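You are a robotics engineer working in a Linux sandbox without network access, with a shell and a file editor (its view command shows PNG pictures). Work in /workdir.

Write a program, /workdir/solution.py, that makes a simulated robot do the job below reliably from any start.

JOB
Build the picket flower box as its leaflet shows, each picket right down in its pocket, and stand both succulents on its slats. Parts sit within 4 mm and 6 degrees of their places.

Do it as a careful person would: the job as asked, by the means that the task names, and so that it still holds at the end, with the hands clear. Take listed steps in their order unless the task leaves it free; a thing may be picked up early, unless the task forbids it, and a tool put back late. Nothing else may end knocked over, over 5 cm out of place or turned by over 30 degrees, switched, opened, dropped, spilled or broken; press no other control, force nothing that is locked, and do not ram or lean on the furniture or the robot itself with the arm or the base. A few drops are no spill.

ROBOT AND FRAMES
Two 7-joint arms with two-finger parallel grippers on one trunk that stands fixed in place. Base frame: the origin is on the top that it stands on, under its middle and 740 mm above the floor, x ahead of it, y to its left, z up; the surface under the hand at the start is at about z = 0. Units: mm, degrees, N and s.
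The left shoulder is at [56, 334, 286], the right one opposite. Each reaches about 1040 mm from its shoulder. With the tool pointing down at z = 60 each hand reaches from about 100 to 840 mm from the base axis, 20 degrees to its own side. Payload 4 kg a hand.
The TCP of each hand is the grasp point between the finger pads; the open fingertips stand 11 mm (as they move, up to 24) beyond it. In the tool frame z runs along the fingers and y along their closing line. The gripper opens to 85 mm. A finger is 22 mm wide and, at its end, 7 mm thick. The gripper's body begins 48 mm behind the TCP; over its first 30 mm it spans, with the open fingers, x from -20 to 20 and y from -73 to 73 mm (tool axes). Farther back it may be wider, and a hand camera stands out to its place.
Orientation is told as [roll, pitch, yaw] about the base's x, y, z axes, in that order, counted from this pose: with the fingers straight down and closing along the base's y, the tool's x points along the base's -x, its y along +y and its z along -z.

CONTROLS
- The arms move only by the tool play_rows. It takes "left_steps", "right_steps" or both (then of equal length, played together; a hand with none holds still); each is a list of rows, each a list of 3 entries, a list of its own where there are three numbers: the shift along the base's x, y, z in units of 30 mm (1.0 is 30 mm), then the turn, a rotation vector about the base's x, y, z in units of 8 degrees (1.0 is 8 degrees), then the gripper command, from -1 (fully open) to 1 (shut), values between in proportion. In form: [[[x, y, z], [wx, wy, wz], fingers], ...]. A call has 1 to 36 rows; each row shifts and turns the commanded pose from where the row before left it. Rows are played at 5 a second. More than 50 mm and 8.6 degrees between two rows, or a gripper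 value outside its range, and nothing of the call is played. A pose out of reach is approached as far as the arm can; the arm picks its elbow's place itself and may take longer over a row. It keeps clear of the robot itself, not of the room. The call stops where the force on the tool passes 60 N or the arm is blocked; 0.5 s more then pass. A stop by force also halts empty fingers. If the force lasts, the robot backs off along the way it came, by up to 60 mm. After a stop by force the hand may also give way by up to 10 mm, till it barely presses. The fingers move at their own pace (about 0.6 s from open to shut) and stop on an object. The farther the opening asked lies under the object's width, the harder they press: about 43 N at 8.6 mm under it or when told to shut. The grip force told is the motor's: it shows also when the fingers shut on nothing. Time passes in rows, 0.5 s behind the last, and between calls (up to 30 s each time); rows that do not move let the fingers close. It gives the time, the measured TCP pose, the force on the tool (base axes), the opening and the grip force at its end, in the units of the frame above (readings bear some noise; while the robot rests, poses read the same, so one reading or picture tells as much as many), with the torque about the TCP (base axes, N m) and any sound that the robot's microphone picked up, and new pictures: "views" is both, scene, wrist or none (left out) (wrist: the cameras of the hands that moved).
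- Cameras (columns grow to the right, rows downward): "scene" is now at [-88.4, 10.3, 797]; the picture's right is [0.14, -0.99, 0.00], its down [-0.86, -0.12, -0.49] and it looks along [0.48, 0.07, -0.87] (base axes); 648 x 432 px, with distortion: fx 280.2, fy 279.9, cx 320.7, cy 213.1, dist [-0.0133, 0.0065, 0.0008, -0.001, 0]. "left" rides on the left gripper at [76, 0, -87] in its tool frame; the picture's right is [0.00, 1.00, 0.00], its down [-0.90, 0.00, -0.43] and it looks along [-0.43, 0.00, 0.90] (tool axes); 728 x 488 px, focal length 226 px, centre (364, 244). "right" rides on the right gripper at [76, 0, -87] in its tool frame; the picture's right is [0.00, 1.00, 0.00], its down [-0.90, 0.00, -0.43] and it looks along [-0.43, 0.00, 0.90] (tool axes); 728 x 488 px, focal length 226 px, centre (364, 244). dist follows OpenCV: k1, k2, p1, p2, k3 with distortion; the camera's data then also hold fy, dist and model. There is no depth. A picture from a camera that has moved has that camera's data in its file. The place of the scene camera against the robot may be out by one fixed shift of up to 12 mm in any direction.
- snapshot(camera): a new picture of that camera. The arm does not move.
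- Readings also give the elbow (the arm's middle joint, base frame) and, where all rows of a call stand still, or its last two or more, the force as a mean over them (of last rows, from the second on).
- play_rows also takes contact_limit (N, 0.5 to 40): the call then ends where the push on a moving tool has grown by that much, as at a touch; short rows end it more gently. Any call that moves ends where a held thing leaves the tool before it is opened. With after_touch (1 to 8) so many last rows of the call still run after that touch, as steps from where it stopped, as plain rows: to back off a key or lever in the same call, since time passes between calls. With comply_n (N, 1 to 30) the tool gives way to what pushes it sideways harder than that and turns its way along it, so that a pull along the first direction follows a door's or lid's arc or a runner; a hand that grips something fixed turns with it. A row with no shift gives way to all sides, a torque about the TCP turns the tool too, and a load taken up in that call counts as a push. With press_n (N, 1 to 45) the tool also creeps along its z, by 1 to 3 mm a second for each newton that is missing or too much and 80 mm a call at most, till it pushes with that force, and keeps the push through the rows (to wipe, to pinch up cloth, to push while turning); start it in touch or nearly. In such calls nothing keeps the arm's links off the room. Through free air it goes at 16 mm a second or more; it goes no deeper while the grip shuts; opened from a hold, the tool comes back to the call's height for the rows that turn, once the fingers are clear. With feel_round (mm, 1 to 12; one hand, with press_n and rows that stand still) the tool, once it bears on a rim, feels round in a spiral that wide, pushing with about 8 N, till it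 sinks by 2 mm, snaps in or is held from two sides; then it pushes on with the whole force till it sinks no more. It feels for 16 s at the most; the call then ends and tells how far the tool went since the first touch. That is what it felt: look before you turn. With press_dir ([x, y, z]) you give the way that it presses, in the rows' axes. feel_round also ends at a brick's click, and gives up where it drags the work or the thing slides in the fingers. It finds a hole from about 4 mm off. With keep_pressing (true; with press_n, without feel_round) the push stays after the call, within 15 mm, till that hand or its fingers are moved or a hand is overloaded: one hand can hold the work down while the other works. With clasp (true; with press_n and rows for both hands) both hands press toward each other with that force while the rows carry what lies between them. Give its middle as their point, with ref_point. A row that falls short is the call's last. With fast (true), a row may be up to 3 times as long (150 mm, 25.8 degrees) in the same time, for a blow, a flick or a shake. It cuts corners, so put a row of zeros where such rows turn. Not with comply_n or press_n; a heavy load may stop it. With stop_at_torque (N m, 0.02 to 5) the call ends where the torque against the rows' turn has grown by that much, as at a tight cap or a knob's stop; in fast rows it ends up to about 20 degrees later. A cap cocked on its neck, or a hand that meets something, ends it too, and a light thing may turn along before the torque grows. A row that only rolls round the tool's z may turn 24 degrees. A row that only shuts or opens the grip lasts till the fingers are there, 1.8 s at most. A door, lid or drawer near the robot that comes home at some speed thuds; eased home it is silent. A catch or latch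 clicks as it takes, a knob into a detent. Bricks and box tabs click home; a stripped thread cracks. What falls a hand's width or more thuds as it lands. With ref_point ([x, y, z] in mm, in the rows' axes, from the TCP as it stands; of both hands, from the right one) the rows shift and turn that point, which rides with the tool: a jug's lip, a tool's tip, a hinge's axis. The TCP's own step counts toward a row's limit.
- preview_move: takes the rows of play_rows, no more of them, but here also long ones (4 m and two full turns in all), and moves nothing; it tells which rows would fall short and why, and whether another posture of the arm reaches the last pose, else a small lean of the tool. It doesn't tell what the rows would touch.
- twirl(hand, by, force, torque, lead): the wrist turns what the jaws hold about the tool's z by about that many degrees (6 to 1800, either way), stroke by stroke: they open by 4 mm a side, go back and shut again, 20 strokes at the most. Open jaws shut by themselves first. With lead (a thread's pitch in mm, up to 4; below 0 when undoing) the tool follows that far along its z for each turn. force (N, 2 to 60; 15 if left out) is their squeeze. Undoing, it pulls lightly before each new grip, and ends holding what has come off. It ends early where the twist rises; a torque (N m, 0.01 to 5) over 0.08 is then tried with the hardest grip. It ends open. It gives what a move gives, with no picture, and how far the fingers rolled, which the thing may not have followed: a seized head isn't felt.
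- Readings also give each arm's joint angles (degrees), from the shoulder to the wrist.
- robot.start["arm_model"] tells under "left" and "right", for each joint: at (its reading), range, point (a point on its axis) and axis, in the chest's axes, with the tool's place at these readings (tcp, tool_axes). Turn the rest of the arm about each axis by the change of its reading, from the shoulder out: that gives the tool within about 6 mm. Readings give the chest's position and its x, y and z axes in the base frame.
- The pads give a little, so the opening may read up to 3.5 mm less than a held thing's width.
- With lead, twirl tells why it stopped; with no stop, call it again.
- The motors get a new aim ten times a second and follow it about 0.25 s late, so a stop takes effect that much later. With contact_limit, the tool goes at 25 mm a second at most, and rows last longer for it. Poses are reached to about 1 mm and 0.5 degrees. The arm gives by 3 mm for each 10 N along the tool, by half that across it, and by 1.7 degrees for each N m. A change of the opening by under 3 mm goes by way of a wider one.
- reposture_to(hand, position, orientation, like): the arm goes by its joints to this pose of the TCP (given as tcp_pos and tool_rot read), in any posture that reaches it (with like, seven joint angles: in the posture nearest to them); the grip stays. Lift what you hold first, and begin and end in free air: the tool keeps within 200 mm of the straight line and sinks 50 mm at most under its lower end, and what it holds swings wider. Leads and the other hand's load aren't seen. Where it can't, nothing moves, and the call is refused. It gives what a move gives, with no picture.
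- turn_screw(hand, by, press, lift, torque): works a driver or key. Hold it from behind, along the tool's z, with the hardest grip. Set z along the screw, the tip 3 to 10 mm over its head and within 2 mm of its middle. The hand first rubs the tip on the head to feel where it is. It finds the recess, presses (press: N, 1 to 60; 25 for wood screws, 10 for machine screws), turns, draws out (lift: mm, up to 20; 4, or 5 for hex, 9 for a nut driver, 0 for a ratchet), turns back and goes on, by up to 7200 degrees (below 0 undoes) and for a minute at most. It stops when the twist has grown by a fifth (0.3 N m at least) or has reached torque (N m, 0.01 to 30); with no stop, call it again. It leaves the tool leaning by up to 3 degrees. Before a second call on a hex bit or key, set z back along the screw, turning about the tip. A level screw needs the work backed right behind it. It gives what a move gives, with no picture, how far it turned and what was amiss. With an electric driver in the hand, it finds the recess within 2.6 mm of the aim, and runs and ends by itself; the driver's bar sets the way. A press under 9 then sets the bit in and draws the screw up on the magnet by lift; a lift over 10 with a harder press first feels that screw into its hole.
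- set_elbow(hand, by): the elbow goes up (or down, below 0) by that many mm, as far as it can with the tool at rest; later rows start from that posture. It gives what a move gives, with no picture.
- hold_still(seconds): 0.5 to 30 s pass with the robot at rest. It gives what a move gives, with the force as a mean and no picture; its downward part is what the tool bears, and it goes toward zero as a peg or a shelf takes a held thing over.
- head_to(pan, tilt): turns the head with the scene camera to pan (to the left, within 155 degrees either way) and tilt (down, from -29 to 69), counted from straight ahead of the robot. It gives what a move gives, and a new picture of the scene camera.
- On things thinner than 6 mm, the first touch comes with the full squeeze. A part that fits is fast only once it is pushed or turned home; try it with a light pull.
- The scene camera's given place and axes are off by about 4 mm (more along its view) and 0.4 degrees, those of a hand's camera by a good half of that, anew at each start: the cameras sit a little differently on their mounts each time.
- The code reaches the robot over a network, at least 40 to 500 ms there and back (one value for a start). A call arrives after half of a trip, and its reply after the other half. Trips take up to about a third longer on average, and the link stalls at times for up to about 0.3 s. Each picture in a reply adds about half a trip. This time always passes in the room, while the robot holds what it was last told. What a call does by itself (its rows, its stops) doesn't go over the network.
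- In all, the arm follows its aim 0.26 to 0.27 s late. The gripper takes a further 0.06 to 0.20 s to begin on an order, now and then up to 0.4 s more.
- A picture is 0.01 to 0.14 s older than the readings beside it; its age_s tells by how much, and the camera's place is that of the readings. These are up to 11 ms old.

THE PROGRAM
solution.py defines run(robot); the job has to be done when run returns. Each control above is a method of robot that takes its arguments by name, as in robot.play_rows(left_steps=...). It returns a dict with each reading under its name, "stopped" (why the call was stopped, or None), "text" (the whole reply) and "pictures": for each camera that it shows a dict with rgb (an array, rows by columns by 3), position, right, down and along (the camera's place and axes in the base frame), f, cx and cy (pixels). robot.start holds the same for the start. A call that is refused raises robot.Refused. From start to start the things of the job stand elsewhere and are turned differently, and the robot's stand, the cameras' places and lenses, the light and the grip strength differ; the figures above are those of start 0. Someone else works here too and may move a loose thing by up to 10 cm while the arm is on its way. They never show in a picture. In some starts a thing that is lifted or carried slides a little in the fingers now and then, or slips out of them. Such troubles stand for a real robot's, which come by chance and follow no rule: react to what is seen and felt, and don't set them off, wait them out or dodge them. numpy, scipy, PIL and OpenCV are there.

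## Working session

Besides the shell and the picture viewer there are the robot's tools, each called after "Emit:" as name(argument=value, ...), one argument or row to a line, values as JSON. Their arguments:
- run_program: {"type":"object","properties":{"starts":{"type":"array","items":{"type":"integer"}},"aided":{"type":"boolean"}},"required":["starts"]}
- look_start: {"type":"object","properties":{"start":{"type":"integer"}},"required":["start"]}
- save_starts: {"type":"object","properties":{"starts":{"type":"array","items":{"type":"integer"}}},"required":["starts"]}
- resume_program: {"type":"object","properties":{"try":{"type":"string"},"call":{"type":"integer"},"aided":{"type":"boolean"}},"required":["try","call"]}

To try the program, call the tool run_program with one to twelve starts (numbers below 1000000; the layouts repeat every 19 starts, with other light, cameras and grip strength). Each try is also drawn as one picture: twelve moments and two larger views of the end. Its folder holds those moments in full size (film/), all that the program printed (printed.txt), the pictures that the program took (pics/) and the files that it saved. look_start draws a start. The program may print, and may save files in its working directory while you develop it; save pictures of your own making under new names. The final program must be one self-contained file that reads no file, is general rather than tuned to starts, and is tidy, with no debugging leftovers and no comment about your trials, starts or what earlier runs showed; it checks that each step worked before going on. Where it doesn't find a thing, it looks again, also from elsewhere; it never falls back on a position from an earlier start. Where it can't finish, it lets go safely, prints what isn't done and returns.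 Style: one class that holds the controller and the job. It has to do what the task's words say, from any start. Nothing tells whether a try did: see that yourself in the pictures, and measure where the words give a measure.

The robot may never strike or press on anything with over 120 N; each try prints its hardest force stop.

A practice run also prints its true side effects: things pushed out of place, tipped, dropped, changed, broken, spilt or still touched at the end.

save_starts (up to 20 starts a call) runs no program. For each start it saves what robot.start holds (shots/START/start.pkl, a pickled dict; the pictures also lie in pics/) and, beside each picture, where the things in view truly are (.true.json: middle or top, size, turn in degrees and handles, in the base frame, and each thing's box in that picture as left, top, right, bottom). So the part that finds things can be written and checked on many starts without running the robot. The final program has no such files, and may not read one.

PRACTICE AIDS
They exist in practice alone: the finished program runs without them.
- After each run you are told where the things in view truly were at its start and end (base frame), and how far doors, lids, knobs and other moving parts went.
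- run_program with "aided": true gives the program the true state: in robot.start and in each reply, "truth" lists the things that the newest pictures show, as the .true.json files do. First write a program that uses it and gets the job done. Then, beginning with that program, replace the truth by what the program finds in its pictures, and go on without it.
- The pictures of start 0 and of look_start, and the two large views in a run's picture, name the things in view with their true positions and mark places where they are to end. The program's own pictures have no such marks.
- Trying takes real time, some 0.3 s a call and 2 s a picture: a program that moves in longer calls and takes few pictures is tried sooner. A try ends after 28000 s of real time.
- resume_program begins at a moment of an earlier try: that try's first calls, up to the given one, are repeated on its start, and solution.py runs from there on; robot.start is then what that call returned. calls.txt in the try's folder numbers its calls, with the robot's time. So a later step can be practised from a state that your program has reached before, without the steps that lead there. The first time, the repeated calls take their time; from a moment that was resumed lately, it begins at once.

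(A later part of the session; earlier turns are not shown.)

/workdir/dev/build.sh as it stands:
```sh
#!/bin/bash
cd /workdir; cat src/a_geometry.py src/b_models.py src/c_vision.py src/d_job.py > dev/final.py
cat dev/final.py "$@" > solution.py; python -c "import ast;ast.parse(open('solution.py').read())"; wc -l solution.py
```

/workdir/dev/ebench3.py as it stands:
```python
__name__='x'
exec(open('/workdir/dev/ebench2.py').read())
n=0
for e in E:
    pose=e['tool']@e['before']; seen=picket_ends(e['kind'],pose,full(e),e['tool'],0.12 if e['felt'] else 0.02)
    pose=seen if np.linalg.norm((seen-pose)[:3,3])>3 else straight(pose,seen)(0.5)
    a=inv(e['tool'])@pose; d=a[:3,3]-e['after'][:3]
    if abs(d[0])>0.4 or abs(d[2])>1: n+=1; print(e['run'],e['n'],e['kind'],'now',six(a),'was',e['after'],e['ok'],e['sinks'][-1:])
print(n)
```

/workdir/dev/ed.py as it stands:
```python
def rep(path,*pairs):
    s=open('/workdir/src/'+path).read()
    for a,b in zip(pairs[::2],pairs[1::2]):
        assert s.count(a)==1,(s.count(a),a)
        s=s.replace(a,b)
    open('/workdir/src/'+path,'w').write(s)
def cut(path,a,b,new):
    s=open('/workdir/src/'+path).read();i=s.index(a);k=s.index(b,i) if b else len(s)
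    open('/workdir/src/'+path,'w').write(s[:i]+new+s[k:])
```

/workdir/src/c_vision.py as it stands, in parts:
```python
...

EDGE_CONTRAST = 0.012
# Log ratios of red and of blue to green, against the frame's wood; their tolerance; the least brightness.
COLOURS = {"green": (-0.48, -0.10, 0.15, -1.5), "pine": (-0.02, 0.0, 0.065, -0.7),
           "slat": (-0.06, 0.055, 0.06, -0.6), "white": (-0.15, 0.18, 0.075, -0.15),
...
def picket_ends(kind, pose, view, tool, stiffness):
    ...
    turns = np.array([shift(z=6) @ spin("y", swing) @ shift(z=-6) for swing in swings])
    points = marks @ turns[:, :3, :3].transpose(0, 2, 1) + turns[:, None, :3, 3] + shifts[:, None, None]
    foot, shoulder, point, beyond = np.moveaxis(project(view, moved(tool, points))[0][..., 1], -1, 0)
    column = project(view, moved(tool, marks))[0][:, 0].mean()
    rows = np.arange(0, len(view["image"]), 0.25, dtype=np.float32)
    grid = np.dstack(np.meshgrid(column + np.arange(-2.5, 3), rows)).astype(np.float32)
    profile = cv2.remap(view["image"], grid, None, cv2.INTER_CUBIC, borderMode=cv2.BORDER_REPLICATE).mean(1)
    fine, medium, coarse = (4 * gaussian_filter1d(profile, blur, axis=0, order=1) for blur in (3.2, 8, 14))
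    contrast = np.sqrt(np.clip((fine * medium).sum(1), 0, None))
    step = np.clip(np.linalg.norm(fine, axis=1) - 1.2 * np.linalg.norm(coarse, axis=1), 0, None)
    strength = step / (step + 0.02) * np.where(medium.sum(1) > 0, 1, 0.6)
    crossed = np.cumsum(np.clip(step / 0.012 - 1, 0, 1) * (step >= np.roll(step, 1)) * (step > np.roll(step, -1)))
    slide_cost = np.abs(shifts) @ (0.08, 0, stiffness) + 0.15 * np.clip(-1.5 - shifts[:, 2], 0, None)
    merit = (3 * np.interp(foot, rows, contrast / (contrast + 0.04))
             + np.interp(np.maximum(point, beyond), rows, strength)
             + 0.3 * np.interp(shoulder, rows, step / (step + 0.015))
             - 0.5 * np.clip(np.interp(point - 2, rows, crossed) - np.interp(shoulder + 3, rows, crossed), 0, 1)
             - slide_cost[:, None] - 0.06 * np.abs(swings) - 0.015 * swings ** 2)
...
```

```bash
cd /workdir; python3 - <<'E'
import sys; sys.path.insert(0,'dev')
from ed import *
rep('c_vision.py',"""    contrast = np.sqrt(np.clip((fine * medium).sum(1), 0, None))
""","""    vivid = np.eye(3) + HUE_GAIN * (np.eye(3) - 1 / 3)
    contrast = np.sqrt(np.clip((fine @ vivid * (medium @ vivid)).sum(1), 0, None))
""")
rep('c_vision.py',"EDGE_CONTRAST = 0.012\n","EDGE_CONTRAST = 0.012\nHUE_GAIN = 3.0  # the added weight of a change of hue against one of brightness\n")
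E
for g in 1 2 3 5; do echo gain $g; sed -i "s/^HUE_GAIN = [0-9.]*/HUE_GAIN = $g.0/" src/c_vision.py;  python3 dev/ebench3.py | cut -c1-200 | tail -25; done
```

```text
gain 1
021_start92 21 green now [   1.5   -0.   148.5   -0.  -179.9   -0. ] was [   1.9   -0.2  148.2   -0.  -179.8   -0. ] True [(-14.0, 0.19)]
023_start112 29 pine now [ -0.6   0.  123.8   0.  179.9   0. ] was [  -0.9    0.1  124.8   -0.  -179.8   -0. ] True [(-14.0, 1.11)]
023_start115 31 pine now [ -3.7   0.  131.1   0.  178.3   0. ] was [ -6.8   0.2 144.    0.  176.7   0. ] True [(-14.0, -3.95)]
023_start115 34 pine now [  -6.8   -0.   118.6 -179.9   -0.    -4.8] was [  26.     0.5  117.9 -179.     0.    18.6] False [(55.0, 147.64)]
4
gain 2
021_start92 21 green now [   1.5   -0.   148.5   -0.  -179.9   -0. ] was [   1.9   -0.2  148.2   -0.  -179.8   -0. ] True [(-14.0, 0.19)]
022_start96 39 pine now [  -0.6   -0.   120.3 -180.    -0.    -0.1] was [  -1.1   -0.1  120.1 -180.    -0.    -0.3] True [(-14.0, 1.05)]
023_start112 29 pine now [ -0.6   0.  123.8   0.  179.9   0. ] was [  -0.9    0.1  124.8   -0.  -179.8   -0. ] True [(-14.0, 1.11)]
023_start115 31 pine now [ -3.7   0.  131.1   0.  178.3   0. ] was [ -6.8   0.2 144.    0.  176.7   0. ] True [(-14.0, -3.95)]
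023_start115 34 pine now [  -1.1   -0.   119.3 -180.    -0.    -0.2] was [  26.     0.5  117.9 -179.     0.    18.6] False [(55.0, 147.64)]
5
gain 3
021_start92 21 green now [   1.5   -0.   148.5   -0.  -179.9   -0. ] was [   1.9   -0.2  148.2   -0.  -179.8   -0. ] True [(-14.0, 0.19)]
022_start96 31 pine now [  -0.6   -0.   119.  -180.    -0.    -0.3] was [  -1.    -0.3  119.8 -180.    -0.    -0. ] True [(-14.0, -0.1)]
022_start96 39 pine now [  -0.6   -0.   120.3 -180.    -0.    -0.1] was [  -1.1   -0.1  120.1 -180.    -0.    -0.3] True [(-14.0, 1.05)]
023_start112 29 pine now [ -0.6   0.  123.8   0.  179.9   0. ] was [  -0.9    0.1  124.8   -0.  -179.8   -0. ] True [(-14.0, 1.11)]
023_start115 31 pine now [ -3.5   0.  131.1   0.  178.4   0. ] was [ -6.8   0.2 144.    0.  176.7   0. ] True [(-14.0, -3.95)]
023_start115 34 pine now [  -0.9   -0.   119.1 -180.    -0.    -0.3] was [  26.     0.5  117.9 -179.     0.    18.6] False [(55.0, 147.64)]
6
gain 5
020_start72 32 pine now [ -1.6  -0.  125.1   0.  179.8   0. ] was [ -2.1  -0.2 125.6   0.  179.8   0. ] True [(-14.0, 0.9)]
021_start81 17 green now [  -2.6   -0.   147.7   -0.  -179.9   -0. ] was [  -1.    -0.1  147.7   -0.  -179.9   -0. ] True [(-14.0, -0.01)]
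021_start92 21 green now [   1.5   -0.   148.5   -0.  -179.9   -0. ] was [   1.9   -0.2  148.2   -0.  -179.8   -0. ] True [(-14.0, 0.19)]
022_start96 31 pine now [  -0.6   -0.   119.  -180.    -0.    -0.3] was [  -1.    -0.3  119.8 -180.    -0.    -0. ] True [(-14.0, -0.1)]
022_start96 39 pine now [  -0.6   -0.   120.3 -180.    -0.    -0.1] was [  -1.1   -0.1  120.1 -180.    -0.    -0.3] True [(-14.0, 1.05)]
023_start115 31 pine now [ -3.5   0.  131.1   0.  178.4   0. ] was [ -6.8   0.2 144.    0.  176.7   0. ] True [(-14.0, -3.95)]
023_start115 34 pine now [  -0.9   -0.   119.1 -180.    -0.    -0.3] was [  26.     0.5  117.9 -179.     0.    18.6] False [(55.0, 147.64)]
7
```

```bash
cd /workdir; sed -i "s/^HUE_GAIN = [0-9.]*/HUE_GAIN = 3.0/" src/c_vision.py; dev/build.sh dev/tail.py; mkdir -p dev/src_v3; cp src/*.py dev/src_v3/
```

```text
1936 solution.py
```

Emit:
run_program(
  starts=[115,116,117,118,119,120,121,122,123,124,125,127],
)

```text
start 115: the program ran to its end; ended at 1066 s after 439 calls; force stops 0; side effects: none; picture: runs/024_start115/film.png
truly, at the start (base frame, mm): pot slat middle [280.0, 245.0, 19.0], turned 0.0 degrees; potted succulent middle [179.0, -412.0, 48.0], turned -71.0 degrees; pot slat middle [280.0, 185.0, 19.0], turned 0.0 degrees; potted succulent middle [392.0, -430.0, 48.0], turned 34.0 degrees; tall green picket middle [426.0, 105.0, 97.0], turned -90.0 degrees; tall green picket middle [426.0, -305.0, 97.0], turned -90.0 degrees; bare pine picket middle [368.0, 105.0, 83.0], turned -90.0 degrees; bare pine picket middle [368.0, -305.0, 83.0], turned -90.0 degrees; bare pine picket middle [252.0, 105.0, 83.0], turned -90.0 degrees; bare pine picket middle [310.0, -305.0, 83.0], turned -90.0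 degrees; short white picket middle [194.0, 105.0, 70.0], turned -90.0 degrees; short white picket middle [310.0, 105.0, 70.0], turned -90.0 degrees; short white picket middle [194.0, -305.0, 70.0], turned -90.0 degrees; short white picket middle [252.0, -305.0, 70.0], turned -90.0 degrees; flower box leaflet middle [594.0, -97.0, 133.0], turned -90.0 degrees; flower box frame middle [265.0, -100.0, 43.0], turned -90.0 degrees
truly, at the end (base frame, mm): pot slat middle [243.0, -100.0, 73.0], turned -90.0 degrees; potted succulent middle [267.0, -140.0, 116.0], turned -40.0 degrees; pot slat middle [289.0, -100.0, 73.0], turned -90.0 degrees; potted succulent middle [267.0, -62.0, 116.0], turned -171.0 degrees; tall green picket middle [197.0, -99.0, 107.0], turned 90.0 degrees; tall green picket middle [335.0, -101.0, 107.0], turned 90.0 degrees; bare pine picket middle [196.0, -159.0, 93.0], turned 90.0 degrees; bare pine picket middle [335.0, -159.0, 93.0], turned 90.0 degrees; bare pine picket middle [334.0, -42.0, 93.0], turned -90.0 degrees; bare pine picket middle [197.0, -42.0, 93.0], turned 90.0 degrees; short white picket middle [237.0, -2.0, 80.0], turned -180.0 degrees; short white picket middle [294.0, -2.0, 80.0], turned -180.0 degrees; short white picket middle [295.0, -198.0, 80.0], turned 0.0 degrees; short white picket middle [237.0, -197.0, 80.0], turned 0.0 degrees

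calls 439 clock 1065.5 probes 15

start 116: the program ran to its end; ended at 1030 s after 421 calls; force stops 0; side effects: none; picture: runs/024_start116/film.png
truly, at the start (base frame, mm): pot slat middle [330.0, 245.0, 19.0], turned 0.0 degrees; potted succulent middle [258.0, -467.0, 48.0], turned 148.0 degrees; pot slat middle [314.0, 166.0, 19.0], turned -178.0 degrees; potted succulent middle [451.0, -401.0, 48.0], turned 167.0 degrees; tall green picket middle [476.0, 105.0, 97.0], turned -90.0 degrees; tall green picket middle [476.0, -305.0, 97.0], turned -90.0 degrees; bare pine picket middle [418.0, 105.0, 83.0], turned -90.0 degrees; bare pine picket middle [418.0, -305.0, 83.0], turned -90.0 degrees; bare pine picket middle [302.0, 105.0, 83.0], turned -90.0 degrees; bare pine picket middle [360.0, -305.0, 83.0], turned -90.0 degrees; short white picket middle [244.0, 105.0, 70.0], turned -90.0 degrees; short white picket middle [360.0, 105.0, 70.0], turned -90.0 degrees; short white picket middle [244.0, -305.0, 70.0], turned -90.0 degrees; short white picket middle [302.0, -305.0, 70.0], turned -90.0 degrees; flower box leaflet middle [641.0, -135.0, 133.0], turned -92.0 degrees; flower box frame middle [315.0, -100.0, 43.0], turned -90.0 degrees
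truly, at the end (base frame, mm): pot slat middle [338.0, -102.0, 73.0], turned 90.0 degrees; potted succulent middle [316.0, -140.0, 116.0], turned -152.0 degrees; pot slat middle [292.0, -102.0, 73.0], turned -90.0 degrees; potted succulent middle [316.0, -62.0, 116.0], turned 167.0 degrees; tall green picket middle [246.0, -102.0, 107.0], turned 90.0 degrees; tall green picket middle [384.0, -100.0, 107.0], turned 90.0 degrees; bare pine picket middle [246.0, -42.0, 93.0], turned -90.0 degrees; bare pine picket middle [383.0, -159.0, 93.0], turned 90.0 degrees; bare pine picket middle [383.0, -41.0, 93.0], turned -90.0 degrees; bare pine picket middle [246.0, -160.0, 93.0], turned -90.0 degrees; short white picket middle [286.0, -3.0, 80.0], turned -180.0 degrees; short white picket middle [344.0, -3.0, 80.0], turned 180.0 degrees; short white picket middle [286.0, -199.0, 80.0], turned 0.0 degrees; short white picket middle [344.0, -199.0, 80.0], turned 0.0 degrees
 64 detour(<slat [ -1.4 265.5 12. 0. 0. 2.3] L>, seat(slat [-23. 0. 66.])) -> None cpu4
 64 settle(<slat [ -1.4 265.5 12. 0. 0. 2.3] L>) -> False 
 64 drag(<slat [ -1.4 265.5 12. 0. 0. 2.3] L>) -> None <slat [ -1.4 265.5 12. 0. 0. 2.3] L LOST>
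 69 hunt(<slat [ -1.4 265.5 12. 0. 0. 2.3] L LOST>) -> None <slat [ 0.2 288.8 12. 0. 0. -0.5] L> cpu12
calls 421 clock 1029.5 probes 14

start 117: the program ran to its end; ended at 993 s after 422 calls; force stops 0; side effects: none; picture: runs/024_start117/film.png
truly, at the start (base frame, mm): pot slat middle [280.0, 345.0, 19.0], turned 0.0 degrees; potted succulent middle [207.0, -341.0, 48.0], turned -111.0 degrees; pot slat middle [280.0, 285.0, 19.0], turned 0.0 degrees; potted succulent middle [381.0, -308.0, 48.0], turned -95.0 degrees; tall green picket middle [426.0, 205.0, 97.0], turned -90.0 degrees; tall green picket middle [426.0, -205.0, 97.0], turned -90.0 degrees; bare pine picket middle [368.0, 205.0, 83.0], turned -90.0 degrees; bare pine picket middle [368.0, -205.0, 83.0], turned -90.0 degrees; bare pine picket middle [252.0, 205.0, 83.0], turned -90.0 degrees; bare pine picket middle [310.0, -205.0, 83.0], turned -90.0 degrees; short white picket middle [194.0, 205.0, 70.0], turned -90.0 degrees; short white picket middle [310.0, 205.0, 70.0], turned -90.0 degrees; short white picket middle [194.0, -205.0, 70.0], turned -90.0 degrees; short white picket middle [252.0, -205.0, 70.0], turned -90.0 degrees; flower box frame middle [265.0, 0.0, 43.0], turned -90.0 degrees; picket board middle [310.0, 0.0, 19.0], turned -90.0 degrees
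truly, at the end (base frame, mm): pot slat middle [242.0, 1.0, 73.0], turned -90.0 degrees; potted succulent middle [265.0, -39.0, 116.0], turned -111.0 degrees; pot slat middle [288.0, 1.0, 73.0], turned 90.0 degrees; potted succulent middle [265.0, 41.0, 116.0], turned -95.0 degrees; tall green picket middle [334.0, 1.0, 107.0], turned 90.0 degrees; tall green picket middle [197.0, 0.0, 107.0], turned -90.0 degrees; bare pine picket middle [334.0, 59.0, 93.0], turned -90.0 degrees; bare pine picket middle [334.0, -58.0, 93.0], turned -90.0 degrees; bare pine picket middle [197.0, 60.0, 93.0], turned -90.0 degrees; bare pine picket middle [196.0, -58.0, 93.0], turned 90.0 degrees; short white picket middle [236.0, 99.0, 80.0], turned -180.0 degrees; short white picket middle [295.0, 98.0, 80.0], turned 180.0 degrees; short white picket middle [237.0, -97.0, 80.0], turned 0.0 degrees; short white picket middle [295.0, -97.0, 80.0], turned 0.0 degrees

calls 422 clock 993.3 probes 15

start 118: the program ran to its end; ended at 1083 s after 461 calls; force stops 0; side effects: none; picture: runs/024_start118/film.png
truly, at the start (base frame, mm): pot slat middle [330.0, 295.0, 19.0], turned 0.0 degrees; potted succulent middle [221.0, -399.0, 48.0], turned -149.0 degrees; pot slat middle [330.0, 235.0, 19.0], turned 0.0 degrees; potted succulent middle [428.0, -415.0, 48.0], turned 80.0 degrees; tall green picket middle [476.0, 155.0, 97.0], turned -90.0 degrees; tall green picket middle [476.0, -255.0, 97.0], turned -90.0 degrees; bare pine picket middle [418.0, 155.0, 83.0], turned -90.0 degrees; bare pine picket middle [418.0, -255.0, 83.0], turned -90.0 degrees; bare pine picket middle [302.0, 155.0, 83.0], turned -90.0 degrees; bare pine picket middle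 [360.0, -255.0, 83.0], turned -90.0 degrees; short white picket middle [244.0, 155.0, 70.0], turned -90.0 degrees; short white picket middle [360.0, 155.0, 70.0], turned -90.0 degrees; short white picket middle [244.0, -255.0, 70.0], turned -90.0 degrees; short white picket middle [302.0, -255.0, 70.0], turned -90.0 degrees; flower box leaflet middle [641.0, -85.0, 133.0], turned -91.0 degrees; flower box frame middle [315.0, -50.0, 43.0], turned -90.0 degrees
truly, at the end (base frame, mm): pot slat middle [293.0, -50.0, 73.0], turned -90.0 degrees; potted succulent middle [315.0, -89.0, 116.0], turned 167.0 degrees; pot slat middle [339.0, -48.0, 73.0], turned 90.0 degrees; potted succulent middle [317.0, -10.0, 116.0], turned 80.0 degrees; tall green picket middle [384.0, -50.0, 107.0], turned -90.0 degrees; tall green picket middle [247.0, -49.0, 107.0], turned 90.0 degrees; bare pine picket middle [385.0, 10.0, 93.0], turned 90.0 degrees; bare pine picket middle [247.0, -109.0, 93.0], turned 90.0 degrees; bare pine picket middle [248.0, 10.0, 93.0], turned 90.0 degrees; bare pine picket middle [384.0, -107.0, 93.0], turned -90.0 degrees; short white picket middle [346.0, 48.0, 80.0], turned 180.0 degrees; short white picket middle [287.0, 49.0, 80.0], turned 0.0 degrees; short white picket middle [346.0, -147.0, 80.0], turned 0.0 degrees; short white picket middle [287.0, -147.0, 80.0], turned 0.0 degrees
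 93 is_seated(<slat [-23. 0. 66. 0. -0. -90.] S seated>, [view15]) -> False 
calls 461 clock 1082.4 probes 15

start 119: the program ran to its end; ended at 956 s after 398 calls; force stops 0; side effects: none; picture: runs/024_start119/film.png
truly, at the start (base frame, mm): pot slat middle [330.0, 295.0, 19.0], turned 0.0 degrees; potted succulent middle [258.0, -334.0, 48.0], turned -155.0 degrees; pot slat middle [330.0, 235.0, 19.0], turned 0.0 degrees; potted succulent middle [393.0, -324.0, 48.0], turned 178.0 degrees; tall green picket middle [476.0, 155.0, 97.0], turned -90.0 degrees; tall green picket middle [476.0, -255.0, 97.0], turned -90.0 degrees; bare pine picket middle [418.0, 155.0, 83.0], turned -90.0 degrees; bare pine picket middle [418.0, -255.0, 83.0], turned -90.0 degrees; bare pine picket middle [302.0, 155.0, 83.0], turned -90.0 degrees; bare pine picket middle [360.0, -255.0, 83.0], turned -90.0 degrees; short white picket middle [244.0, 155.0, 70.0], turned -90.0 degrees; short white picket middle [360.0, 155.0, 70.0], turned -90.0 degrees; short white picket middle [244.0, -255.0, 70.0], turned -90.0 degrees; short white picket middle [302.0, -255.0, 70.0], turned -90.0 degrees; flower box leaflet middle [642.0, 29.0, 133.0], turned -92.0 degrees; flower box frame middle [315.0, -50.0, 43.0], turned -90.0 degrees
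truly, at the end (base frame, mm): pot slat middle [292.0, -49.0, 73.0], turned -90.0 degrees; potted succulent middle [315.0, -91.0, 116.0], turned -1.0 degrees; pot slat middle [339.0, -50.0, 73.0], turned 90.0 degrees; potted succulent middle [317.0, -11.0, 116.0], turned 178.0 degrees; tall green picket middle [246.0, -50.0, 107.0], turned -90.0 degrees; tall green picket middle [385.0, -50.0, 107.0], turned -90.0 degrees; bare pine picket middle [384.0, 9.0, 93.0], turned 90.0 degrees; bare pine picket middle [247.0, -108.0, 93.0], turned -90.0 degrees; bare pine picket middle [247.0, 8.0, 93.0], turned -90.0 degrees; bare pine picket middle [384.0, -109.0, 93.0], turned -90.0 degrees; short white picket middle [346.0, 48.0, 80.0], turned 180.0 degrees; short white picket middle [287.0, 48.0, 80.0], turned -180.0 degrees; short white picket middle [286.0, -148.0, 80.0], turned 0.0 degrees; short white picket middle [346.0, -148.0, 80.0], turned 180.0 degrees

calls 398 clock 956.3 probes 14

start 120: the program ran to its end; ended at 1108 s after 456 calls; force stops 0; side effects: none; picture: runs/024_start120/film.png
truly, at the start (base frame, mm): pot slat middle [280.0, 345.0, 19.0], turned 0.0 degrees; potted succulent middle [195.0, -346.0, 48.0], turned 91.0 degrees; pot slat middle [280.0, 285.0, 19.0], turned 0.0 degrees; potted succulent middle [392.0, -303.0, 48.0], turned -151.0 degrees; tall green picket middle [426.0, 205.0, 97.0], turned -90.0 degrees; tall green picket middle [426.0, -205.0, 97.0], turned -90.0 degrees; bare pine picket middle [368.0, 205.0, 83.0], turned -90.0 degrees; bare pine picket middle [368.0, -205.0, 83.0], turned -90.0 degrees; bare pine picket middle [252.0, 205.0, 83.0], turned -90.0 degrees; bare pine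 picket middle [310.0, -205.0, 83.0], turned -90.0 degrees; short white picket middle [194.0, 205.0, 70.0], turned -90.0 degrees; short white picket middle [310.0, 205.0, 70.0], turned -90.0 degrees; short white picket middle [194.0, -205.0, 70.0], turned -90.0 degrees; short white picket middle [252.0, -205.0, 70.0], turned -90.0 degrees; flower box leaflet middle [591.0, -27.0, 133.0], turned -87.0 degrees; flower box frame middle [265.0, 0.0, 43.0], turned -90.0 degrees
truly, at the end (base frame, mm): pot slat middle [243.0, 0.0, 73.0], turned 90.0 degrees; potted succulent middle [267.0, -41.0, 116.0], turned 89.0 degrees; pot slat middle [289.0, -1.0, 73.0], turned 90.0 degrees; potted succulent middle [265.0, 39.0, 116.0], turned -151.0 degrees; tall green picket middle [196.0, 0.0, 107.0], turned -90.0 degrees; tall green picket middle [335.0, -1.0, 107.0], turned 90.0 degrees; bare pine picket middle [335.0, 58.0, 93.0], turned 90.0 degrees; bare pine picket middle [335.0, -60.0, 93.0], turned 90.0 degrees; bare pine picket middle [197.0, 59.0, 93.0], turned -90.0 degrees; bare pine picket middle [197.0, -60.0, 93.0], turned -90.0 degrees; short white picket middle [237.0, 98.0, 80.0], turned 180.0 degrees; short white picket middle [296.0, 97.0, 80.0], turned 0.0 degrees; short white picket middle [294.0, -99.0, 80.0], turned 0.0 degrees; short white picket middle [236.0, -98.0, 80.0], turned 0.0 degrees
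 66 pick(move(left <slat [ 14.5 344.8 12. 0. 0. 0.1] L> cost 160 grip [ 2.2 0. 28.3 -179. -0. 18.8] open 46/37 to [-23. 0. 66. -0.
 71 hunt(<slat [-12.7 287.6 12. 0. 0. -0.9] L LOST>) -> None <slat [-11.3 287.3 12. 0. 0. -1.1] L> cpu12
calls 456 clock 1107.2 probes 15

start 121: the program ran to its end; ended at 1281 s after 546 calls; force stops 0; side effects: none; picture: runs/024_start121/film.png
truly, at the start (base frame, mm): pot slat middle [330.0, 295.0, 19.0], turned 0.0 degrees; potted succulent middle [241.0, -341.0, 48.0], turned -129.0 degrees; pot slat middle [330.0, 235.0, 19.0], turned 0.0 degrees; potted succulent middle [431.0, -468.0, 26.0], turned -162.0 degrees; tall green picket middle [476.0, 155.0, 97.0], turned -90.0 degrees; tall green picket middle [476.0, -255.0, 97.0], turned -90.0 degrees; bare pine picket middle [418.0, 155.0, 83.0], turned -90.0 degrees; bare pine picket middle [418.0, -255.0, 83.0], turned -90.0 degrees; bare pine picket middle [302.0, 155.0, 83.0], turned -90.0 degrees; bare pine picket middle [360.0, -255.0, 83.0], turned -90.0 degrees; short white picket middle [244.0, 155.0, 70.0], turned -90.0 degrees; short white picket middle [360.0, 155.0, 70.0], turned -90.0 degrees; short white picket middle [244.0, -255.0, 70.0], turned -90.0 degrees; short white picket middle [302.0, -255.0, 70.0], turned -90.0 degrees; flower box leaflet middle [643.0, -19.0, 133.0], turned -90.0 degrees; picket board middle [360.0, -50.0, 19.0], turned -90.0 degrees
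truly, at the end (base frame, mm): pot slat middle [292.0, -51.0, 73.0], turned -90.0 degrees; potted succulent middle [316.0, -11.0, 116.0], turned -129.0 degrees; pot slat middle [339.0, -51.0, 73.0], turned -90.0 degrees; potted succulent middle [315.0, -89.0, 116.0], turned -63.0 degrees; tall green picket middle [247.0, -50.0, 107.0], turned 90.0 degrees; tall green picket middle [385.0, -50.0, 107.0], turned 90.0 degrees; bare pine picket middle [384.0, 8.0, 93.0], turned 90.0 degrees; bare pine picket middle [247.0, -108.0, 93.0], turned 90.0 degrees; bare pine picket middle [247.0, 8.0, 93.0], turned -90.0 degrees; bare pine picket middle [385.0, -109.0, 93.0], turned -90.0 degrees; short white picket middle [345.0, 47.0, 80.0], turned -180.0 degrees; short white picket middle [285.0, 47.0, 80.0], turned 0.0 degrees; short white picket middle [286.0, -149.0, 80.0], turned 0.0 degrees; short white picket middle [345.0, -149.0, 80.0], turned -180.0 degrees
 44 put(right, seat(slat [23. 0. 66.]), [23. 0. 66. 0. -0. 90.]) -> False cpu4
 136 hunt(<slat [166.9 41.1 11.5 -0.1 0.1 89.9] L LOST>) -> None <slat [167.5 41.3 12. 0. 0. 89.9] L> cpu12
calls 546 clock 1281.2 probes 34

start 122: the program ran to its end; ended at 1009 s after 412 calls; force stops 0; side effects: none; picture: runs/024_start122/film.png
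truly, at the start (base frame, mm): pot slat middle [280.0, 345.0, 19.0], turned 0.0 degrees; potted succulent middle [200.0, -297.0, 48.0], turned -55.0 degrees; pot slat middle [280.0, 285.0, 19.0], turned 0.0 degrees; potted succulent middle [384.0, -322.0, 48.0], turned 149.0 degrees; tall green picket middle [426.0, 205.0, 97.0], turned -90.0 degrees; tall green picket middle [426.0, -205.0, 97.0], turned -90.0 degrees; bare pine picket middle [368.0, 205.0, 83.0], turned -90.0 degrees; bare pine picket middle [368.0, -205.0, 83.0], turned -90.0 degrees; bare pine picket middle [252.0, 205.0, 83.0], turned -90.0 degrees; bare pine picket middle [310.0, -205.0, 83.0], turned -90.0 degrees; short white picket middle [194.0, 205.0, 70.0], turned -90.0 degrees; short white picket middle [310.0, 205.0, 70.0], turned -90.0 degrees; short white picket middle [194.0, -205.0, 70.0], turned -90.0 degrees; short white picket middle [252.0, -205.0, 70.0], turned -90.0 degrees; flower box leaflet middle [580.0, 0.0, 133.0], turned -90.0 degrees; picket board middle [310.0, 0.0, 19.0], turned -90.0 degrees
truly, at the end (base frame, mm): pot slat middle [242.0, -1.0, 73.0], turned -90.0 degrees; potted succulent middle [266.0, 39.0, 116.0], turned -55.0 degrees; pot slat middle [288.0, 0.0, 73.0], turned 90.0 degrees; potted succulent middle [265.0, -40.0, 116.0], turned 117.0 degrees; tall green picket middle [334.0, -1.0, 107.0], turned 90.0 degrees; tall green picket middle [197.0, -1.0, 107.0], turned -90.0 degrees; bare pine picket middle [335.0, 59.0, 93.0], turned 90.0 degrees; bare pine picket middle [334.0, -59.0, 93.0], turned 90.0 degrees; bare pine picket middle [196.0, 59.0, 93.0], turned -90.0 degrees; bare pine picket middle [197.0, -60.0, 93.0], turned 90.0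 degrees; short white picket middle [237.0, 97.0, 80.0], turned 180.0 degrees; short white picket middle [295.0, 97.0, 80.0], turned 180.0 degrees; short white picket middle [236.0, -99.0, 80.0], turned 0.0 degrees; short white picket middle [295.0, -99.0, 80.0], turned 0.0 degrees

calls 412 clock 1008.5 probes 16

start 123: the program ran to its end; ended at 1230 s after 501 calls; force stops 0; side effects: none; picture: runs/024_start123/film.png
truly, at the start (base frame, mm): pot slat middle [330.0, 245.0, 19.0], turned 0.0 degrees; potted succulent middle [270.0, -470.0, 48.0], turned -78.0 degrees; pot slat middle [330.0, 185.0, 19.0], turned 0.0 degrees; potted succulent middle [407.0, -426.0, 48.0], turned -29.0 degrees; tall green picket middle [476.0, 105.0, 97.0], turned -90.0 degrees; tall green picket middle [476.0, -305.0, 97.0], turned -90.0 degrees; bare pine picket middle [418.0, 105.0, 83.0], turned -90.0 degrees; bare pine picket middle [418.0, -305.0, 83.0], turned -90.0 degrees; bare pine picket middle [302.0, 105.0, 83.0], turned -90.0 degrees; bare pine picket middle [360.0, -305.0, 83.0], turned -90.0 degrees; short white picket middle [244.0, 105.0, 70.0], turned -90.0 degrees; short white picket middle [360.0, 105.0, 70.0], turned -90.0 degrees; short white picket middle [244.0, -305.0, 70.0], turned -90.0 degrees; short white picket middle [302.0, -305.0, 70.0], turned -90.0 degrees; flower box leaflet middle [640.0, -71.0, 133.0], turned -88.0 degrees; flower box frame middle [315.0, -100.0, 43.0], turned -90.0 degrees
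truly, at the end (base frame, mm): pot slat middle [293.0, -102.0, 73.0], turned 90.0 degrees; potted succulent middle [314.0, -141.0, 116.0], turned -18.0 degrees; pot slat middle [337.0, -100.0, 73.0], turned 90.0 degrees; potted succulent middle [315.0, -62.0, 116.0], turned -29.0 degrees; tall green picket middle [246.0, -101.0, 107.0], turned -90.0 degrees; tall green picket middle [383.0, -102.0, 107.0], turned 90.0 degrees; bare pine picket middle [246.0, -41.0, 93.0], turned -90.0 degrees; bare pine picket middle [383.0, -160.0, 93.0], turned 90.0 degrees; bare pine picket middle [384.0, -42.0, 93.0], turned -90.0 degrees; bare pine picket middle [246.0, -159.0, 93.0], turned -90.0 degrees; short white picket middle [285.0, -2.0, 80.0], turned -180.0 degrees; short white picket middle [345.0, -3.0, 80.0], turned 180.0 degrees; short white picket middle [344.0, -199.0, 80.0], turned -180.0 degrees; short white picket middle [285.0, -198.0, 80.0], turned 179.0 degrees
97 STOP stopped in row 13 (right hand): the held thing left the tool; the commanded pose is now th
97 travel RAISED the part slipped out of the fingers
 97 hunt(<green [102.1 0.9 103.1 -0.1 -0.3 90.2] S LOST>) -> None <green [126.8 -46. 12. 0. 0. 90.4] L> cpu12
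336 STOP stopped in row 18 (left hand): the held thing left the tool; the commanded pose is now the
336 travel RAISED the part slipped out of the fingers
 336 hunt(<white [ -29.2 -139.2 185.3 -0.2 0.2 -180. ] S LOST>) -> None <white [ -48.3 -143.3 37. -124.9 5.1 124.9] L> cpu20
 350 detour(<white [ -48.3 -143.3 37. -124.9 5.1 124.9] L>, seat(white [-29.3 -98.3 22. ])) -> move(left <white [ -48.3 -143.3 37.
362 STOP stopped in row 19 (left hand): the held thing left the tool; the commanded pose is now the
362 travel RAISED the part slipped out of the fingers
 364 hunt(<white [-170.7 -18.6 125.2 -69.4 69.3 69.5] L LOST>) -> None <white [-169.1 -5.6 25. -66.9 70.8 66.9] L> cpu29
 402 detour(<white [-169.1 -5.6 25. -66.9 70.8 66.9] L>, seat(white [ 29.3 -98.3 22. ])) -> move(right <white [-169.1 -5.6 25. -66
calls 501 clock 1230.0 probes 15

start 124: the program ran to its end; ended at 1470 s after 541 calls; force stops 0; side effects: none; picture: runs/024_start124/film.png
truly, at the start (base frame, mm): pot slat middle [330.0, 345.0, 19.0], turned 0.0 degrees; potted succulent middle [278.0, -366.0, 48.0], turned -79.0 degrees; pot slat middle [330.0, 285.0, 19.0], turned 0.0 degrees; potted succulent middle [413.0, -344.0, 48.0], turned 117.0 degrees; tall green picket middle [476.0, 205.0, 97.0], turned -90.0 degrees; tall green picket middle [476.0, -205.0, 97.0], turned -90.0 degrees; bare pine picket middle [418.0, 205.0, 83.0], turned -90.0 degrees; bare pine picket middle [418.0, -205.0, 83.0], turned -90.0 degrees; bare pine picket middle [302.0, 205.0, 83.0], turned -90.0 degrees; bare pine picket middle [360.0, -205.0, 83.0], turned -90.0 degrees; short white picket middle [244.0, 205.0, 70.0], turned -90.0 degrees; short white picket middle [360.0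, 205.0, 70.0], turned -90.0 degrees; short white picket middle [244.0, -205.0, 70.0], turned -90.0 degrees; short white picket middle [302.0, -205.0, 70.0], turned -90.0 degrees; flower box leaflet middle [647.0, 22.0, 133.0], turned -89.0 degrees; flower box frame middle [315.0, 0.0, 43.0], turned -90.0 degrees
truly, at the end (base frame, mm): pot slat middle [292.0, 1.0, 73.0], turned -90.0 degrees; potted succulent middle [314.0, -39.0, 116.0], turned 92.0 degrees; pot slat middle [339.0, 0.0, 73.0], turned 90.0 degrees; potted succulent middle [316.0, 40.0, 116.0], turned -123.0 degrees; tall green picket middle [384.0, 0.0, 107.0], turned 90.0 degrees; tall green picket middle [247.0, 0.0, 107.0], turned -90.0 degrees; bare pine picket middle [384.0, 58.0, 93.0], turned 90.0 degrees; bare pine picket middle [246.0, -58.0, 93.0], turned -90.0 degrees; bare pine picket middle [247.0, 59.0, 93.0], turned -90.0 degrees; bare pine picket middle [384.0, -59.0, 93.0], turned -90.0 degrees; short white picket middle [345.0, 98.0, 80.0], turned 180.0 degrees; short white picket middle [286.0, 99.0, 80.0], turned 0.0 degrees; short white picket middle [344.0, -98.0, 80.0], turned 0.0 degrees; short white picket middle [286.0, -98.0, 80.0], turned 0.0 degrees
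367 STOP stopped in row 10 (left hand): the held thing left the tool; the commanded pose is now the
367 travel RAISED the part slipped out of the fingers
 367 hunt(<white [ -8.9 -170.9 151.3 0.3 0.2 142.9] S LOST>) -> None <white [ -8.5 -192. 46.8 -70.7 28.5 -20.8] T> cpu27
 381 detour(<white [ -8.5 -192. 46.8 -70.7 28.5 -20.8] T>, seat(white [ 29.3 -98.3 22. ])) -> move(left <white [ -8.5 -192. 46.8 -
388 pick RAISED the fingers met something on the way down
 390 hunt(<white [ -7.9 -191.2 46.2 -71.2 28.4 -21.1] T LOST>) -> None <white [ -8.7 -191.8 46.8 -70.6 29.2 -20. ] T> cpu28
 405 detour(<white [ -8.7 -191.8 46.8 -70.6 29.2 -20. ] T>, seat(white [ 29.3 -98.3 22. ])) -> move(right <white [ -8.7 -191.8 46.
 482 pick(move(right <pot [ 98.2 -344.1 12. 0. 0. 0. ] R> cost 47 grip [ 0. -0. 52. -180. -0. -0.] open 74/74 to [ 0. 40. 80. 0. 0
 487 hunt(<pot [ 31.6 -325.7 12. 0. 0. 0. ] R LOST>) -> None <pot [ 31.5 -325.5 12. 0. 0. 0. ] R> cpu24
calls 541 clock 1469.0 probes 19

start 125: the program ran to its end; ended at 1048 s after 450 calls; force stops 0; side effects: none; picture: runs/024_start125/film.png
truly, at the start (base frame, mm): pot slat middle [280.0, 395.0, 19.0], turned 0.0 degrees; potted succulent middle [178.0, -294.0, 48.0], turned -24.0 degrees; pot slat middle [280.0, 335.0, 19.0], turned 0.0 degrees; potted succulent middle [397.0, -319.0, 48.0], turned 172.0 degrees; tall green picket middle [426.0, 255.0, 97.0], turned -90.0 degrees; tall green picket middle [426.0, -155.0, 97.0], turned -90.0 degrees; bare pine picket middle [368.0, 255.0, 83.0], turned -90.0 degrees; bare pine picket middle [368.0, -155.0, 83.0], turned -90.0 degrees; bare pine picket middle [252.0, 255.0, 83.0], turned -90.0 degrees; bare pine picket middle [310.0, -155.0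, 83.0], turned -90.0 degrees; short white picket middle [194.0, 255.0, 70.0], turned -90.0 degrees; short white picket middle [310.0, 255.0, 70.0], turned -90.0 degrees; short white picket middle [194.0, -155.0, 70.0], turned -90.0 degrees; short white picket middle [252.0, -155.0, 70.0], turned -90.0 degrees; flower box leaflet middle [607.0, 67.0, 133.0], turned -90.0 degrees; picket board middle [310.0, 50.0, 19.0], turned -90.0 degrees
truly, at the end (base frame, mm): pot slat middle [289.0, 49.0, 73.0], turned -89.0 degrees; potted succulent middle [267.0, 10.0, 116.0], turned -9.0 degrees; pot slat middle [242.0, 49.0, 73.0], turned -90.0 degrees; potted succulent middle [266.0, 91.0, 116.0], turned -68.0 degrees; tall green picket middle [197.0, 49.0, 107.0], turned 90.0 degrees; tall green picket middle [334.0, 50.0, 107.0], turned -90.0 degrees; bare pine picket middle [334.0, 109.0, 93.0], turned -90.0 degrees; bare pine picket middle [334.0, -8.0, 93.0], turned 90.0 degrees; bare pine picket middle [196.0, 109.0, 93.0], turned -90.0 degrees; bare pine picket middle [197.0, -8.0, 93.0], turned -90.0 degrees; short white picket middle [236.0, 147.0, 80.0], turned -179.0 degrees; short white picket middle [294.0, 148.0, 80.0], turned -180.0 degrees; short white picket middle [237.0, -49.0, 80.0], turned 0.0 degrees; short white picket middle [296.0, -48.0, 80.0], turned 0.0 degrees

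calls 450 clock 1047.9 probes 14

start 127: the program ran to its end; ended at 988 s after 415 calls; force stops 0; side effects: none; picture: runs/024_start127/film.png
truly, at the start (base frame, mm): pot slat middle [280.0, 345.0, 19.0], turned 0.0 degrees; potted succulent middle [204.0, -359.0, 48.0], turned 17.0 degrees; pot slat middle [280.0, 285.0, 19.0], turned 0.0 degrees; potted succulent middle [385.0, -348.0, 48.0], turned 5.0 degrees; tall green picket middle [426.0, 205.0, 97.0], turned -90.0 degrees; tall green picket middle [426.0, -205.0, 97.0], turned -90.0 degrees; bare pine picket middle [368.0, 205.0, 83.0], turned -90.0 degrees; bare pine picket middle [368.0, -205.0, 83.0], turned -90.0 degrees; bare pine picket middle [252.0, 205.0, 83.0], turned -90.0 degrees; bare pine picket middle [310.0, -205.0, 83.0], turned -90.0 degrees; short white picket middle [194.0, 205.0, 70.0], turned -90.0 degrees; short white picket middle [310.0, 205.0, 70.0], turned -90.0 degrees; short white picket middle [194.0, -205.0, 70.0], turned -90.0 degrees; short white picket middle [252.0, -205.0, 70.0], turned -90.0 degrees; flower box leaflet middle [591.0, -127.0, 133.0], turned -92.0 degrees; flower box frame middle [265.0, 0.0, 43.0], turned -90.0 degrees
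truly, at the end (base frame, mm): pot slat middle [242.0, 2.0, 73.0], turned -90.0 degrees; potted succulent middle [266.0, -40.0, 116.0], turned 2.0 degrees; pot slat middle [288.0, 0.0, 73.0], turned 90.0 degrees; potted succulent middle [266.0, 41.0, 116.0], turned 125.0 degrees; tall green picket middle [334.0, 0.0, 107.0], turned 90.0 degrees; tall green picket middle [196.0, 1.0, 107.0], turned 90.0 degrees; bare pine picket middle [334.0, 59.0, 93.0], turned -90.0 degrees; bare pine picket middle [334.0, -57.0, 93.0], turned 90.0 degrees; bare pine picket middle [197.0, 60.0, 93.0], turned -90.0 degrees; bare pine picket middle [197.0, -57.0, 93.0], turned 90.0 degrees; short white picket middle [236.0, 99.0, 80.0], turned 180.0 degrees; short white picket middle [295.0, 99.0, 80.0], turned 0.0 degrees; short white picket middle [236.0, -98.0, 80.0], turned 0.0 degrees; short white picket middle [295.0, -98.0, 80.0], turned -1.0 degrees

calls 415 clock 987.6 probes 15
```

```bash
cd /workdir; grep -H '!!' runs/024*/trace.txt | grep -viE stopped | cut -c1-220 | head; cat dev/tr.sh; dev/tr.sh 024_start121 30 100 200 | head -90
```

```text
#!/bin/bash
# tr.sh run from to
awk -v a=$2 -v b=$3 '{n=$1; if(n=="!!") n=$2; if(n+0>=a && n+0<=b) print}' /workdir/runs/$1/trace.txt | grep -v 'judge(' | grep -v 'changed by as much' | sed -e 's/  */ /g' -e 's/-> None//' -e 's/\[ /[/g' -e 's/\. / /g' -e 's/\.\]/]/g' -e 's/-0\([] ]\)/0\1/g' -e 's/sink(\([a-z]*\), \[[^]]*\],/sink(/' | cut -c1-${4:-200}
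 30 travel(left, [40 260 290 127.3 127.3 0 ], 85.00)  q[50 2 30 108 -1 70 -110]
 33 travel(left, [24 440.1 340 180 0.2 0 ], 85.00)  q[41 -6 47 105 5 80 5]
 35 reposture(left, [24 440.1 340 180 0.2 0 ])  q[-8 -3 4 104 0 80 12]
 37 spot(green, [view2, view4, view6, view8, view9], [[arr, [1.50, 1.50, 0, 1.50, 1.50, 0.70]]]) -> <green [160.7 204.6 12 0 -0.2 90.3] S> 
 37 spot(green, [view2, view4, view6, view8, view9], [[arr, [1.50, 1.50, 0, 1.50, 1.50, 0.70]]]) -> <green [160.8 -204.4 12 -0.1 0 89.4] S> 
 37 spot(pine, [view2, view4, view6, view8, view9], [[arr, [1.50, 1.50, 0, 1.50, 1.50, 0.70]]]) -> <pine [103.2 -204.2 12 0 -0.5 89.5] S> 
 37 spot(pine, [view2, view4, view6, view8, view9], [[arr, [1.50, 1.50, 0, 1.50, 1.50, 0.70]]]) -> <pine [44.5 -204.6 12 0 -0.1 90 ] S> 
 37 spot(pine, [view2, view4, view6, view8, view9], [[arr, [1.50, 1.50, 0, 1.50, 1.50, 0.70]]]) -> <pine [102.3 203.8 12 -0.6 0.5 90.5] S> 
 37 spot(pine, [view2, view4, view6, view8, view9], [[arr, [1.50, 1.50, 0, 1.50, 1.50, 0.70]]]) -> <pine [-13.6 204.9 12 -0.3 0 89.6] S> 
 37 spot(white, [view2, view4, view6, view8, view9], [[arr, [1.50, 1.50, 0, 1.50, 1.50, 0.70]]]) -> <white [44.3 204.7 12 0 -0.3 90 ] S> 
 37 spot(white, [view2, view4, view6, view8, view9], [[arr, [1.50, 1.50, 0, 1.50, 1.50, 0.70]]]) -> <white [-13.7 -205.2 12 -0.2 0.5 89.9] S> 
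 37 spot(white, [view2, view4, view6, view8, view9], [[arr, [1.50, 1.50, 0, 1.50, 1.50, 0.70]]]) -> <white [-71.1 -204.3 12 0.4 -0.6 90.1] S> 
 37 spot(white, [view2, view4, view6, view8, view9], [[arr, [1.50, 1.50, 0, 1.50, 1.50, 0.70]]]) -> <white [-70.3 205.1 12 -0.4 -0.6 90.3] S> 
 37 spot(slat, [view2, view4, view6, view8, view9], [[arr, [4, 4, 0, 0, 0, 4]], [arr, [4, 4, 0, 0, 0, 4]], [arr, [1.50, 1.50, 0, 1.50, 1.50, 0.70]]]) -> <slat [14.2 284.9 12 0 0 -0.1] L> cpu8
 37 spot(slat, [view2, view4, view6, view8, view9], [[arr, [4, 4, 0, 0, 0, 4]], [arr, [4, 4, 0, 0, 0, 4]], [arr, [1.50, 1.50, 0, 1.50, 1.50, 0.70]]]) -> <slat [14 345 12 0 0 -0.1] L> cpu7
 37 spot(pot, [view2, view4, view6, view8, view9], [[arr, [4, 4, 0, 0, 0, 0]], [arr, [4, 4, 0, 0, 0, 4]]]) -> <pot [-74.2 -291.3 12 0 0 0 ] R> cpu19
 37 spot(pot, [view2, view4, view6, view8, view9], [[arr, [4, 4, 0, 0, 0, 0]], [arr, [4, 4, 0, 0, 0, 4]]]) -> <pot [114 -382.9 19.6 59.6 62.1 -72.3] L> cpu18
37 fill(seat(slat [23 0 66]))  cpu24
 37 pick(move(right <slat [14.2 284.9 12 0 0 -0.1] L> cost 136 grip [0 0 26.4 -180 0 0 ] open 46/37 to [23 0 66 0 0 90])) -> True gap 27.9
 37 travel(right, [14.2 284.9 65.8 180 -0.1 0 ], 46.00)  q[70 56 12 62 -11 63 -58]
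 41 confirm(<slat [14.2 284.9 12 0 0 -0.1] L>, [view10]) -> True <slat [15.4 284.7 12 0 0 0 ] L>
 41 spot(slat, [view10], [[arr, [4, 4, 0, 0, 0, 4]], [arr, [4, 4, 0, 0, 0, 4]], [arr, [4, 4, 0, 0, 0, 4]], [arr, [1.50, 1.50, 0, 1.50, 1.50, 0.70]]], <slat [14.2 284.9 12 0 0 -0.1] L>) -> <slat [15.4 
 44 put(right, seat(slat [23 0 66]), [23 0 66 0 0 90]) -> False cpu4
 44 plain_ground(right, [23 0 98 0 0 90]) -> [23 45 98 0 0 90] 
 44 travel(right, [23 45.6 124.8 -127.3 -127.3 0 ])  q[44 29 -7 105 5 46 36]
 47 track_load(right, view11)  [0.4 0 38 180 0 -0.6]
 47 track_frame(view11)  [315.1 -51.4 0 0 0 -0.2]
 47 lay_in(right, seat(slat [23 0 66]), [23 0 66 0 0 90], 0) -> False [0.4 0 38 180 0 -0.6]
 48 sink( -13, 1.50, 10) -> -11.02 off [1.1 1.2] F [1.6, 0.0, 2.1] T [-0.02, -0.05, -0.01]
 49 plain_ground(right, [23 0 98 0 0 90]) -> [23 45 98 0 0 90] 
 49 travel(right, [23 44.8 136 127.1 127.1 -0.4])  q[45 28 -7 104 5 48 36]
 52 track_load(right, view12)  [0 0 38 180 -0.1 0.5]
 52 track_frame(view12)  [315 -51.6 0 0 0 -0.2]
 52 lay_in(right, seat(slat [23 0 66]), [23 0 66 0 0 90], 1) -> False [0 0 38 180 -0.1 0.5]
 53 sink( -13, 1.50, 10) -> -11.19 off [-0.5 0.9] F [-0.2, 0.3, 2.1] T [-0.16, -0.04, 0.03]
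 54 plain_ground(right, [23 0 98 0 0 90]) -> [23 45 98 0 0 90] 
 54 travel(right, [23 44.8 136 -127.2 -127.1 -0.4])  q[43 28 -8 105 5 47 37]
 57 track_load(right, view13)  [-0.2 0 38.2 180 0 1.2]
 57 track_frame(view13)  [315.1 -51.8 0 0 0 -0.2]
 57 lay_in(right, seat(slat [23 0 66]), [23 0 66 0 0 90], 2) -> False [-0.2 0 38.2 180 0 1.2]
 58 sink( -13, 1.50, 10) -> -11.30 off [-0.5 -0.7] F [-0.2, 0.0, 4.2] T [-0.16, 0.04, -0.02]
 59 plain_ground(right, [23 0 98 0 0 90]) -> [23 45 98 0 0 90] 
 59 travel(right, [23 44.7 136.2 -126.9 -126.9 -0.8])  q[43 28 -8 105 4 47 37]
 62 track_load(right, view14)  [0.4 -0.1 41.4 180 -0.1 0.6]
 62 track_frame(view14)  [315 -51.7 0 0 0 -0.2]
 62 lay_in(right, seat(slat [23 0 66]), [23 1.2 66 0 0 90 ], 3) -> False [0.4 -0.1 41.4 180 -0.1 0.6]
 63 sink( -13, 1.50, 10) -> -13.15 off [-0.9 -0.7] F [0.8, -0.1, 0.2] T [-0.05, 0.0, 0.01]
 64 plain_ground(right, [23 0 98 0 0 90]) -> [23 45 98 0 0 90] 
 64 travel(right, [23.1 44.3 139.4 -127.1 -127.1 -0.4])  q[44 28 -7 105 4 48 37]
 67 track_load(right, view15)  [0.2 -0.1 40.7 180 -0.1 -0.6]
 67 track_frame(view15)  [315.2 -51.8 0 0 0 -0.2]
 67 lay_in(right, seat(slat [23 0 66]), [23 -1.2 66 0 0 90 ], 4) -> False [0.2 -0.1 40.7 180 -0.1 -0.6]
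 68 sink( -13, 1.50, 10) -> -12.49 off [1.2 0 ] F [-0.5, -0.1, -0.9] T [-0.01, 0.02, -0.02]
 69 plain_ground(right, [23 0 98 0 0 90]) -> [23 45 98 0 0 90] 
 69 travel(right, [23.1 45 138.7 127.2 127 -0.4])  q[44 28 -8 104 5 49 36]
 72 track_load(right, view16)  [0.3 -0.2 40.2 180 -0.2 -0.7]
 72 track_frame(view16)  [315 -51.6 0 0 0 -0.2]
 72 lay_in(right, seat(slat [23 0 66]), [21.8 0 66 0 0 90 ], 5) -> False [0.3 -0.2 40.2 180 -0.2 -0.7]
 73 sink( -13, 1.50, 10) -> -11.56 off [-0.4 -0.3] F [0.4, -0.9, -0.5] T [0.0, 0.02, 0.01]
 74 plain_ground(right, [23 0 98 0 0 90]) -> [23 45 98 0 0 90] 
 74 travel(right, [23.2 45 138.2 127.2 126.9 -0.5])  q[44 28 -7 104 5 48 36]
 77 track_load(right, view17)  [0.2 -0.2 40.1 180 -0.2 -0.7]
 77 track_frame(view17)  [314.9 -51.6 0 0 0 -0.2]
 77 lay_in(right, seat(slat [23 0 66]), [24.2 0 66 0 0 90 ], 6) -> False [0.2 -0.2 40.1 180 -0.2 -0.7]
 79 sink( -13, 1.50, 10) -> -13.16 off [-0.1 1.3] F [0.3, -0.3, 1.3] T [0.11, 0.02, -0.01]
 80 plain_ground(right, [23 0 98 0 0 90]) -> [23 45 98 0 0 90] 
 80 travel(right, [23.2 45.1 138.1 127.2 126.9 -0.5])  q[44 28 -8 104 6 49 35]
 83 track_load(right, view18)  [0 0 39.8 180 -0.1 -0.6]
 83 track_frame(view18)  [315.1 -51.6 0 0 0 -0.2]
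 83 lay_in(right, seat(slat [23 0 66]), [23 0 66 0 0 90.9], 7) -> False [0 0 39.8 180 -0.1 -0.6]
 84 sink( -13, 1.50, 10) -> -12.74 off [0.3 -0.2] F [0.9, -0.9, 1.7] T [0.24, -0.04, -0.1]
 85 plain_ground(right, [23 0 98 0 0 90]) -> [23 45 98 0 0 90] 
 85 travel(right, [23 45.2 137.8 127.2 127 -0.4])  q[44 28 -8 104 5 48 36]
 88 track_load(right, view19)  [0.3 0 39.6 180 -0.2 -0.2]
 88 track_frame(view19)  [315.1 -51.6 0 0 0 -0.2]
 88 lay_in(right, seat(slat [23 0 66]), [23 2.4 66 0 0 90 ], 8) -> False [0.3 0 39.6 180 -0.2 -0.2]
 89 sink( -13, 1.50, 10) -> -12.83 off [0.1 1.2] F [0.6, 0.4, 1.4] T [0.06, 0.04, 0.06]
 90 plain_ground(right, [23 0 98 0 0 90]) -> [23 45 98 0 0 90] 
 90 travel(right, [23 44.8 137.6 127.3 127.1 -0.1])  q[43 28 -8 104 5 49 36]
 93 track_load(right, view20)  [-0.3 -0.1 39.5 180 -0.2 -0.2]
 93 track_frame(view20)  [315 -51.7 0 0 0 -0.2]
 93 lay_in(right, seat(slat [23 0 66]), [23 -2.4 66 0 0 90 ], 9) -> False [-0.3 -0.1 39.5 180 -0.2 -0.2]
 94 sink( -13, 1.50, 10) -> -11.73 off [-0.6 -0.5] F [0.3, 0.7, 0.1] T [0.01, 0.01, 0.03]
 95 plain_ground(right, [23 0 98 0 0 90]) -> [23 45 98 0 0 90] 
 95 travel(right, [23.1 45.3 137.5 127.4 127.1 -0.1])  q[44 28 -7 104 5 48 36]
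 98 track_load(right, view21)  [-0.1 0 38.9 180 -0.2 -1 ]
 98 track_frame(view21)  [315.1 -51.7 0 0 0 -0.2]
 98 lay_in(right, seat(slat [23 0 66]), [23 0 66 0 0 89.1], 10) -> False [-0.1 0 38.9 180 -0.2 -1 ]
 99 sink( -13, 1.50, 10) -> -11.61 off [0 0.2] F [0.5, 0.3, 0.9] T [0.13, -0.04, -0.03]
 100 plain_ground(right, [23 0 98 0 0 90]) -> [23 45 98 0 0 90] 
```

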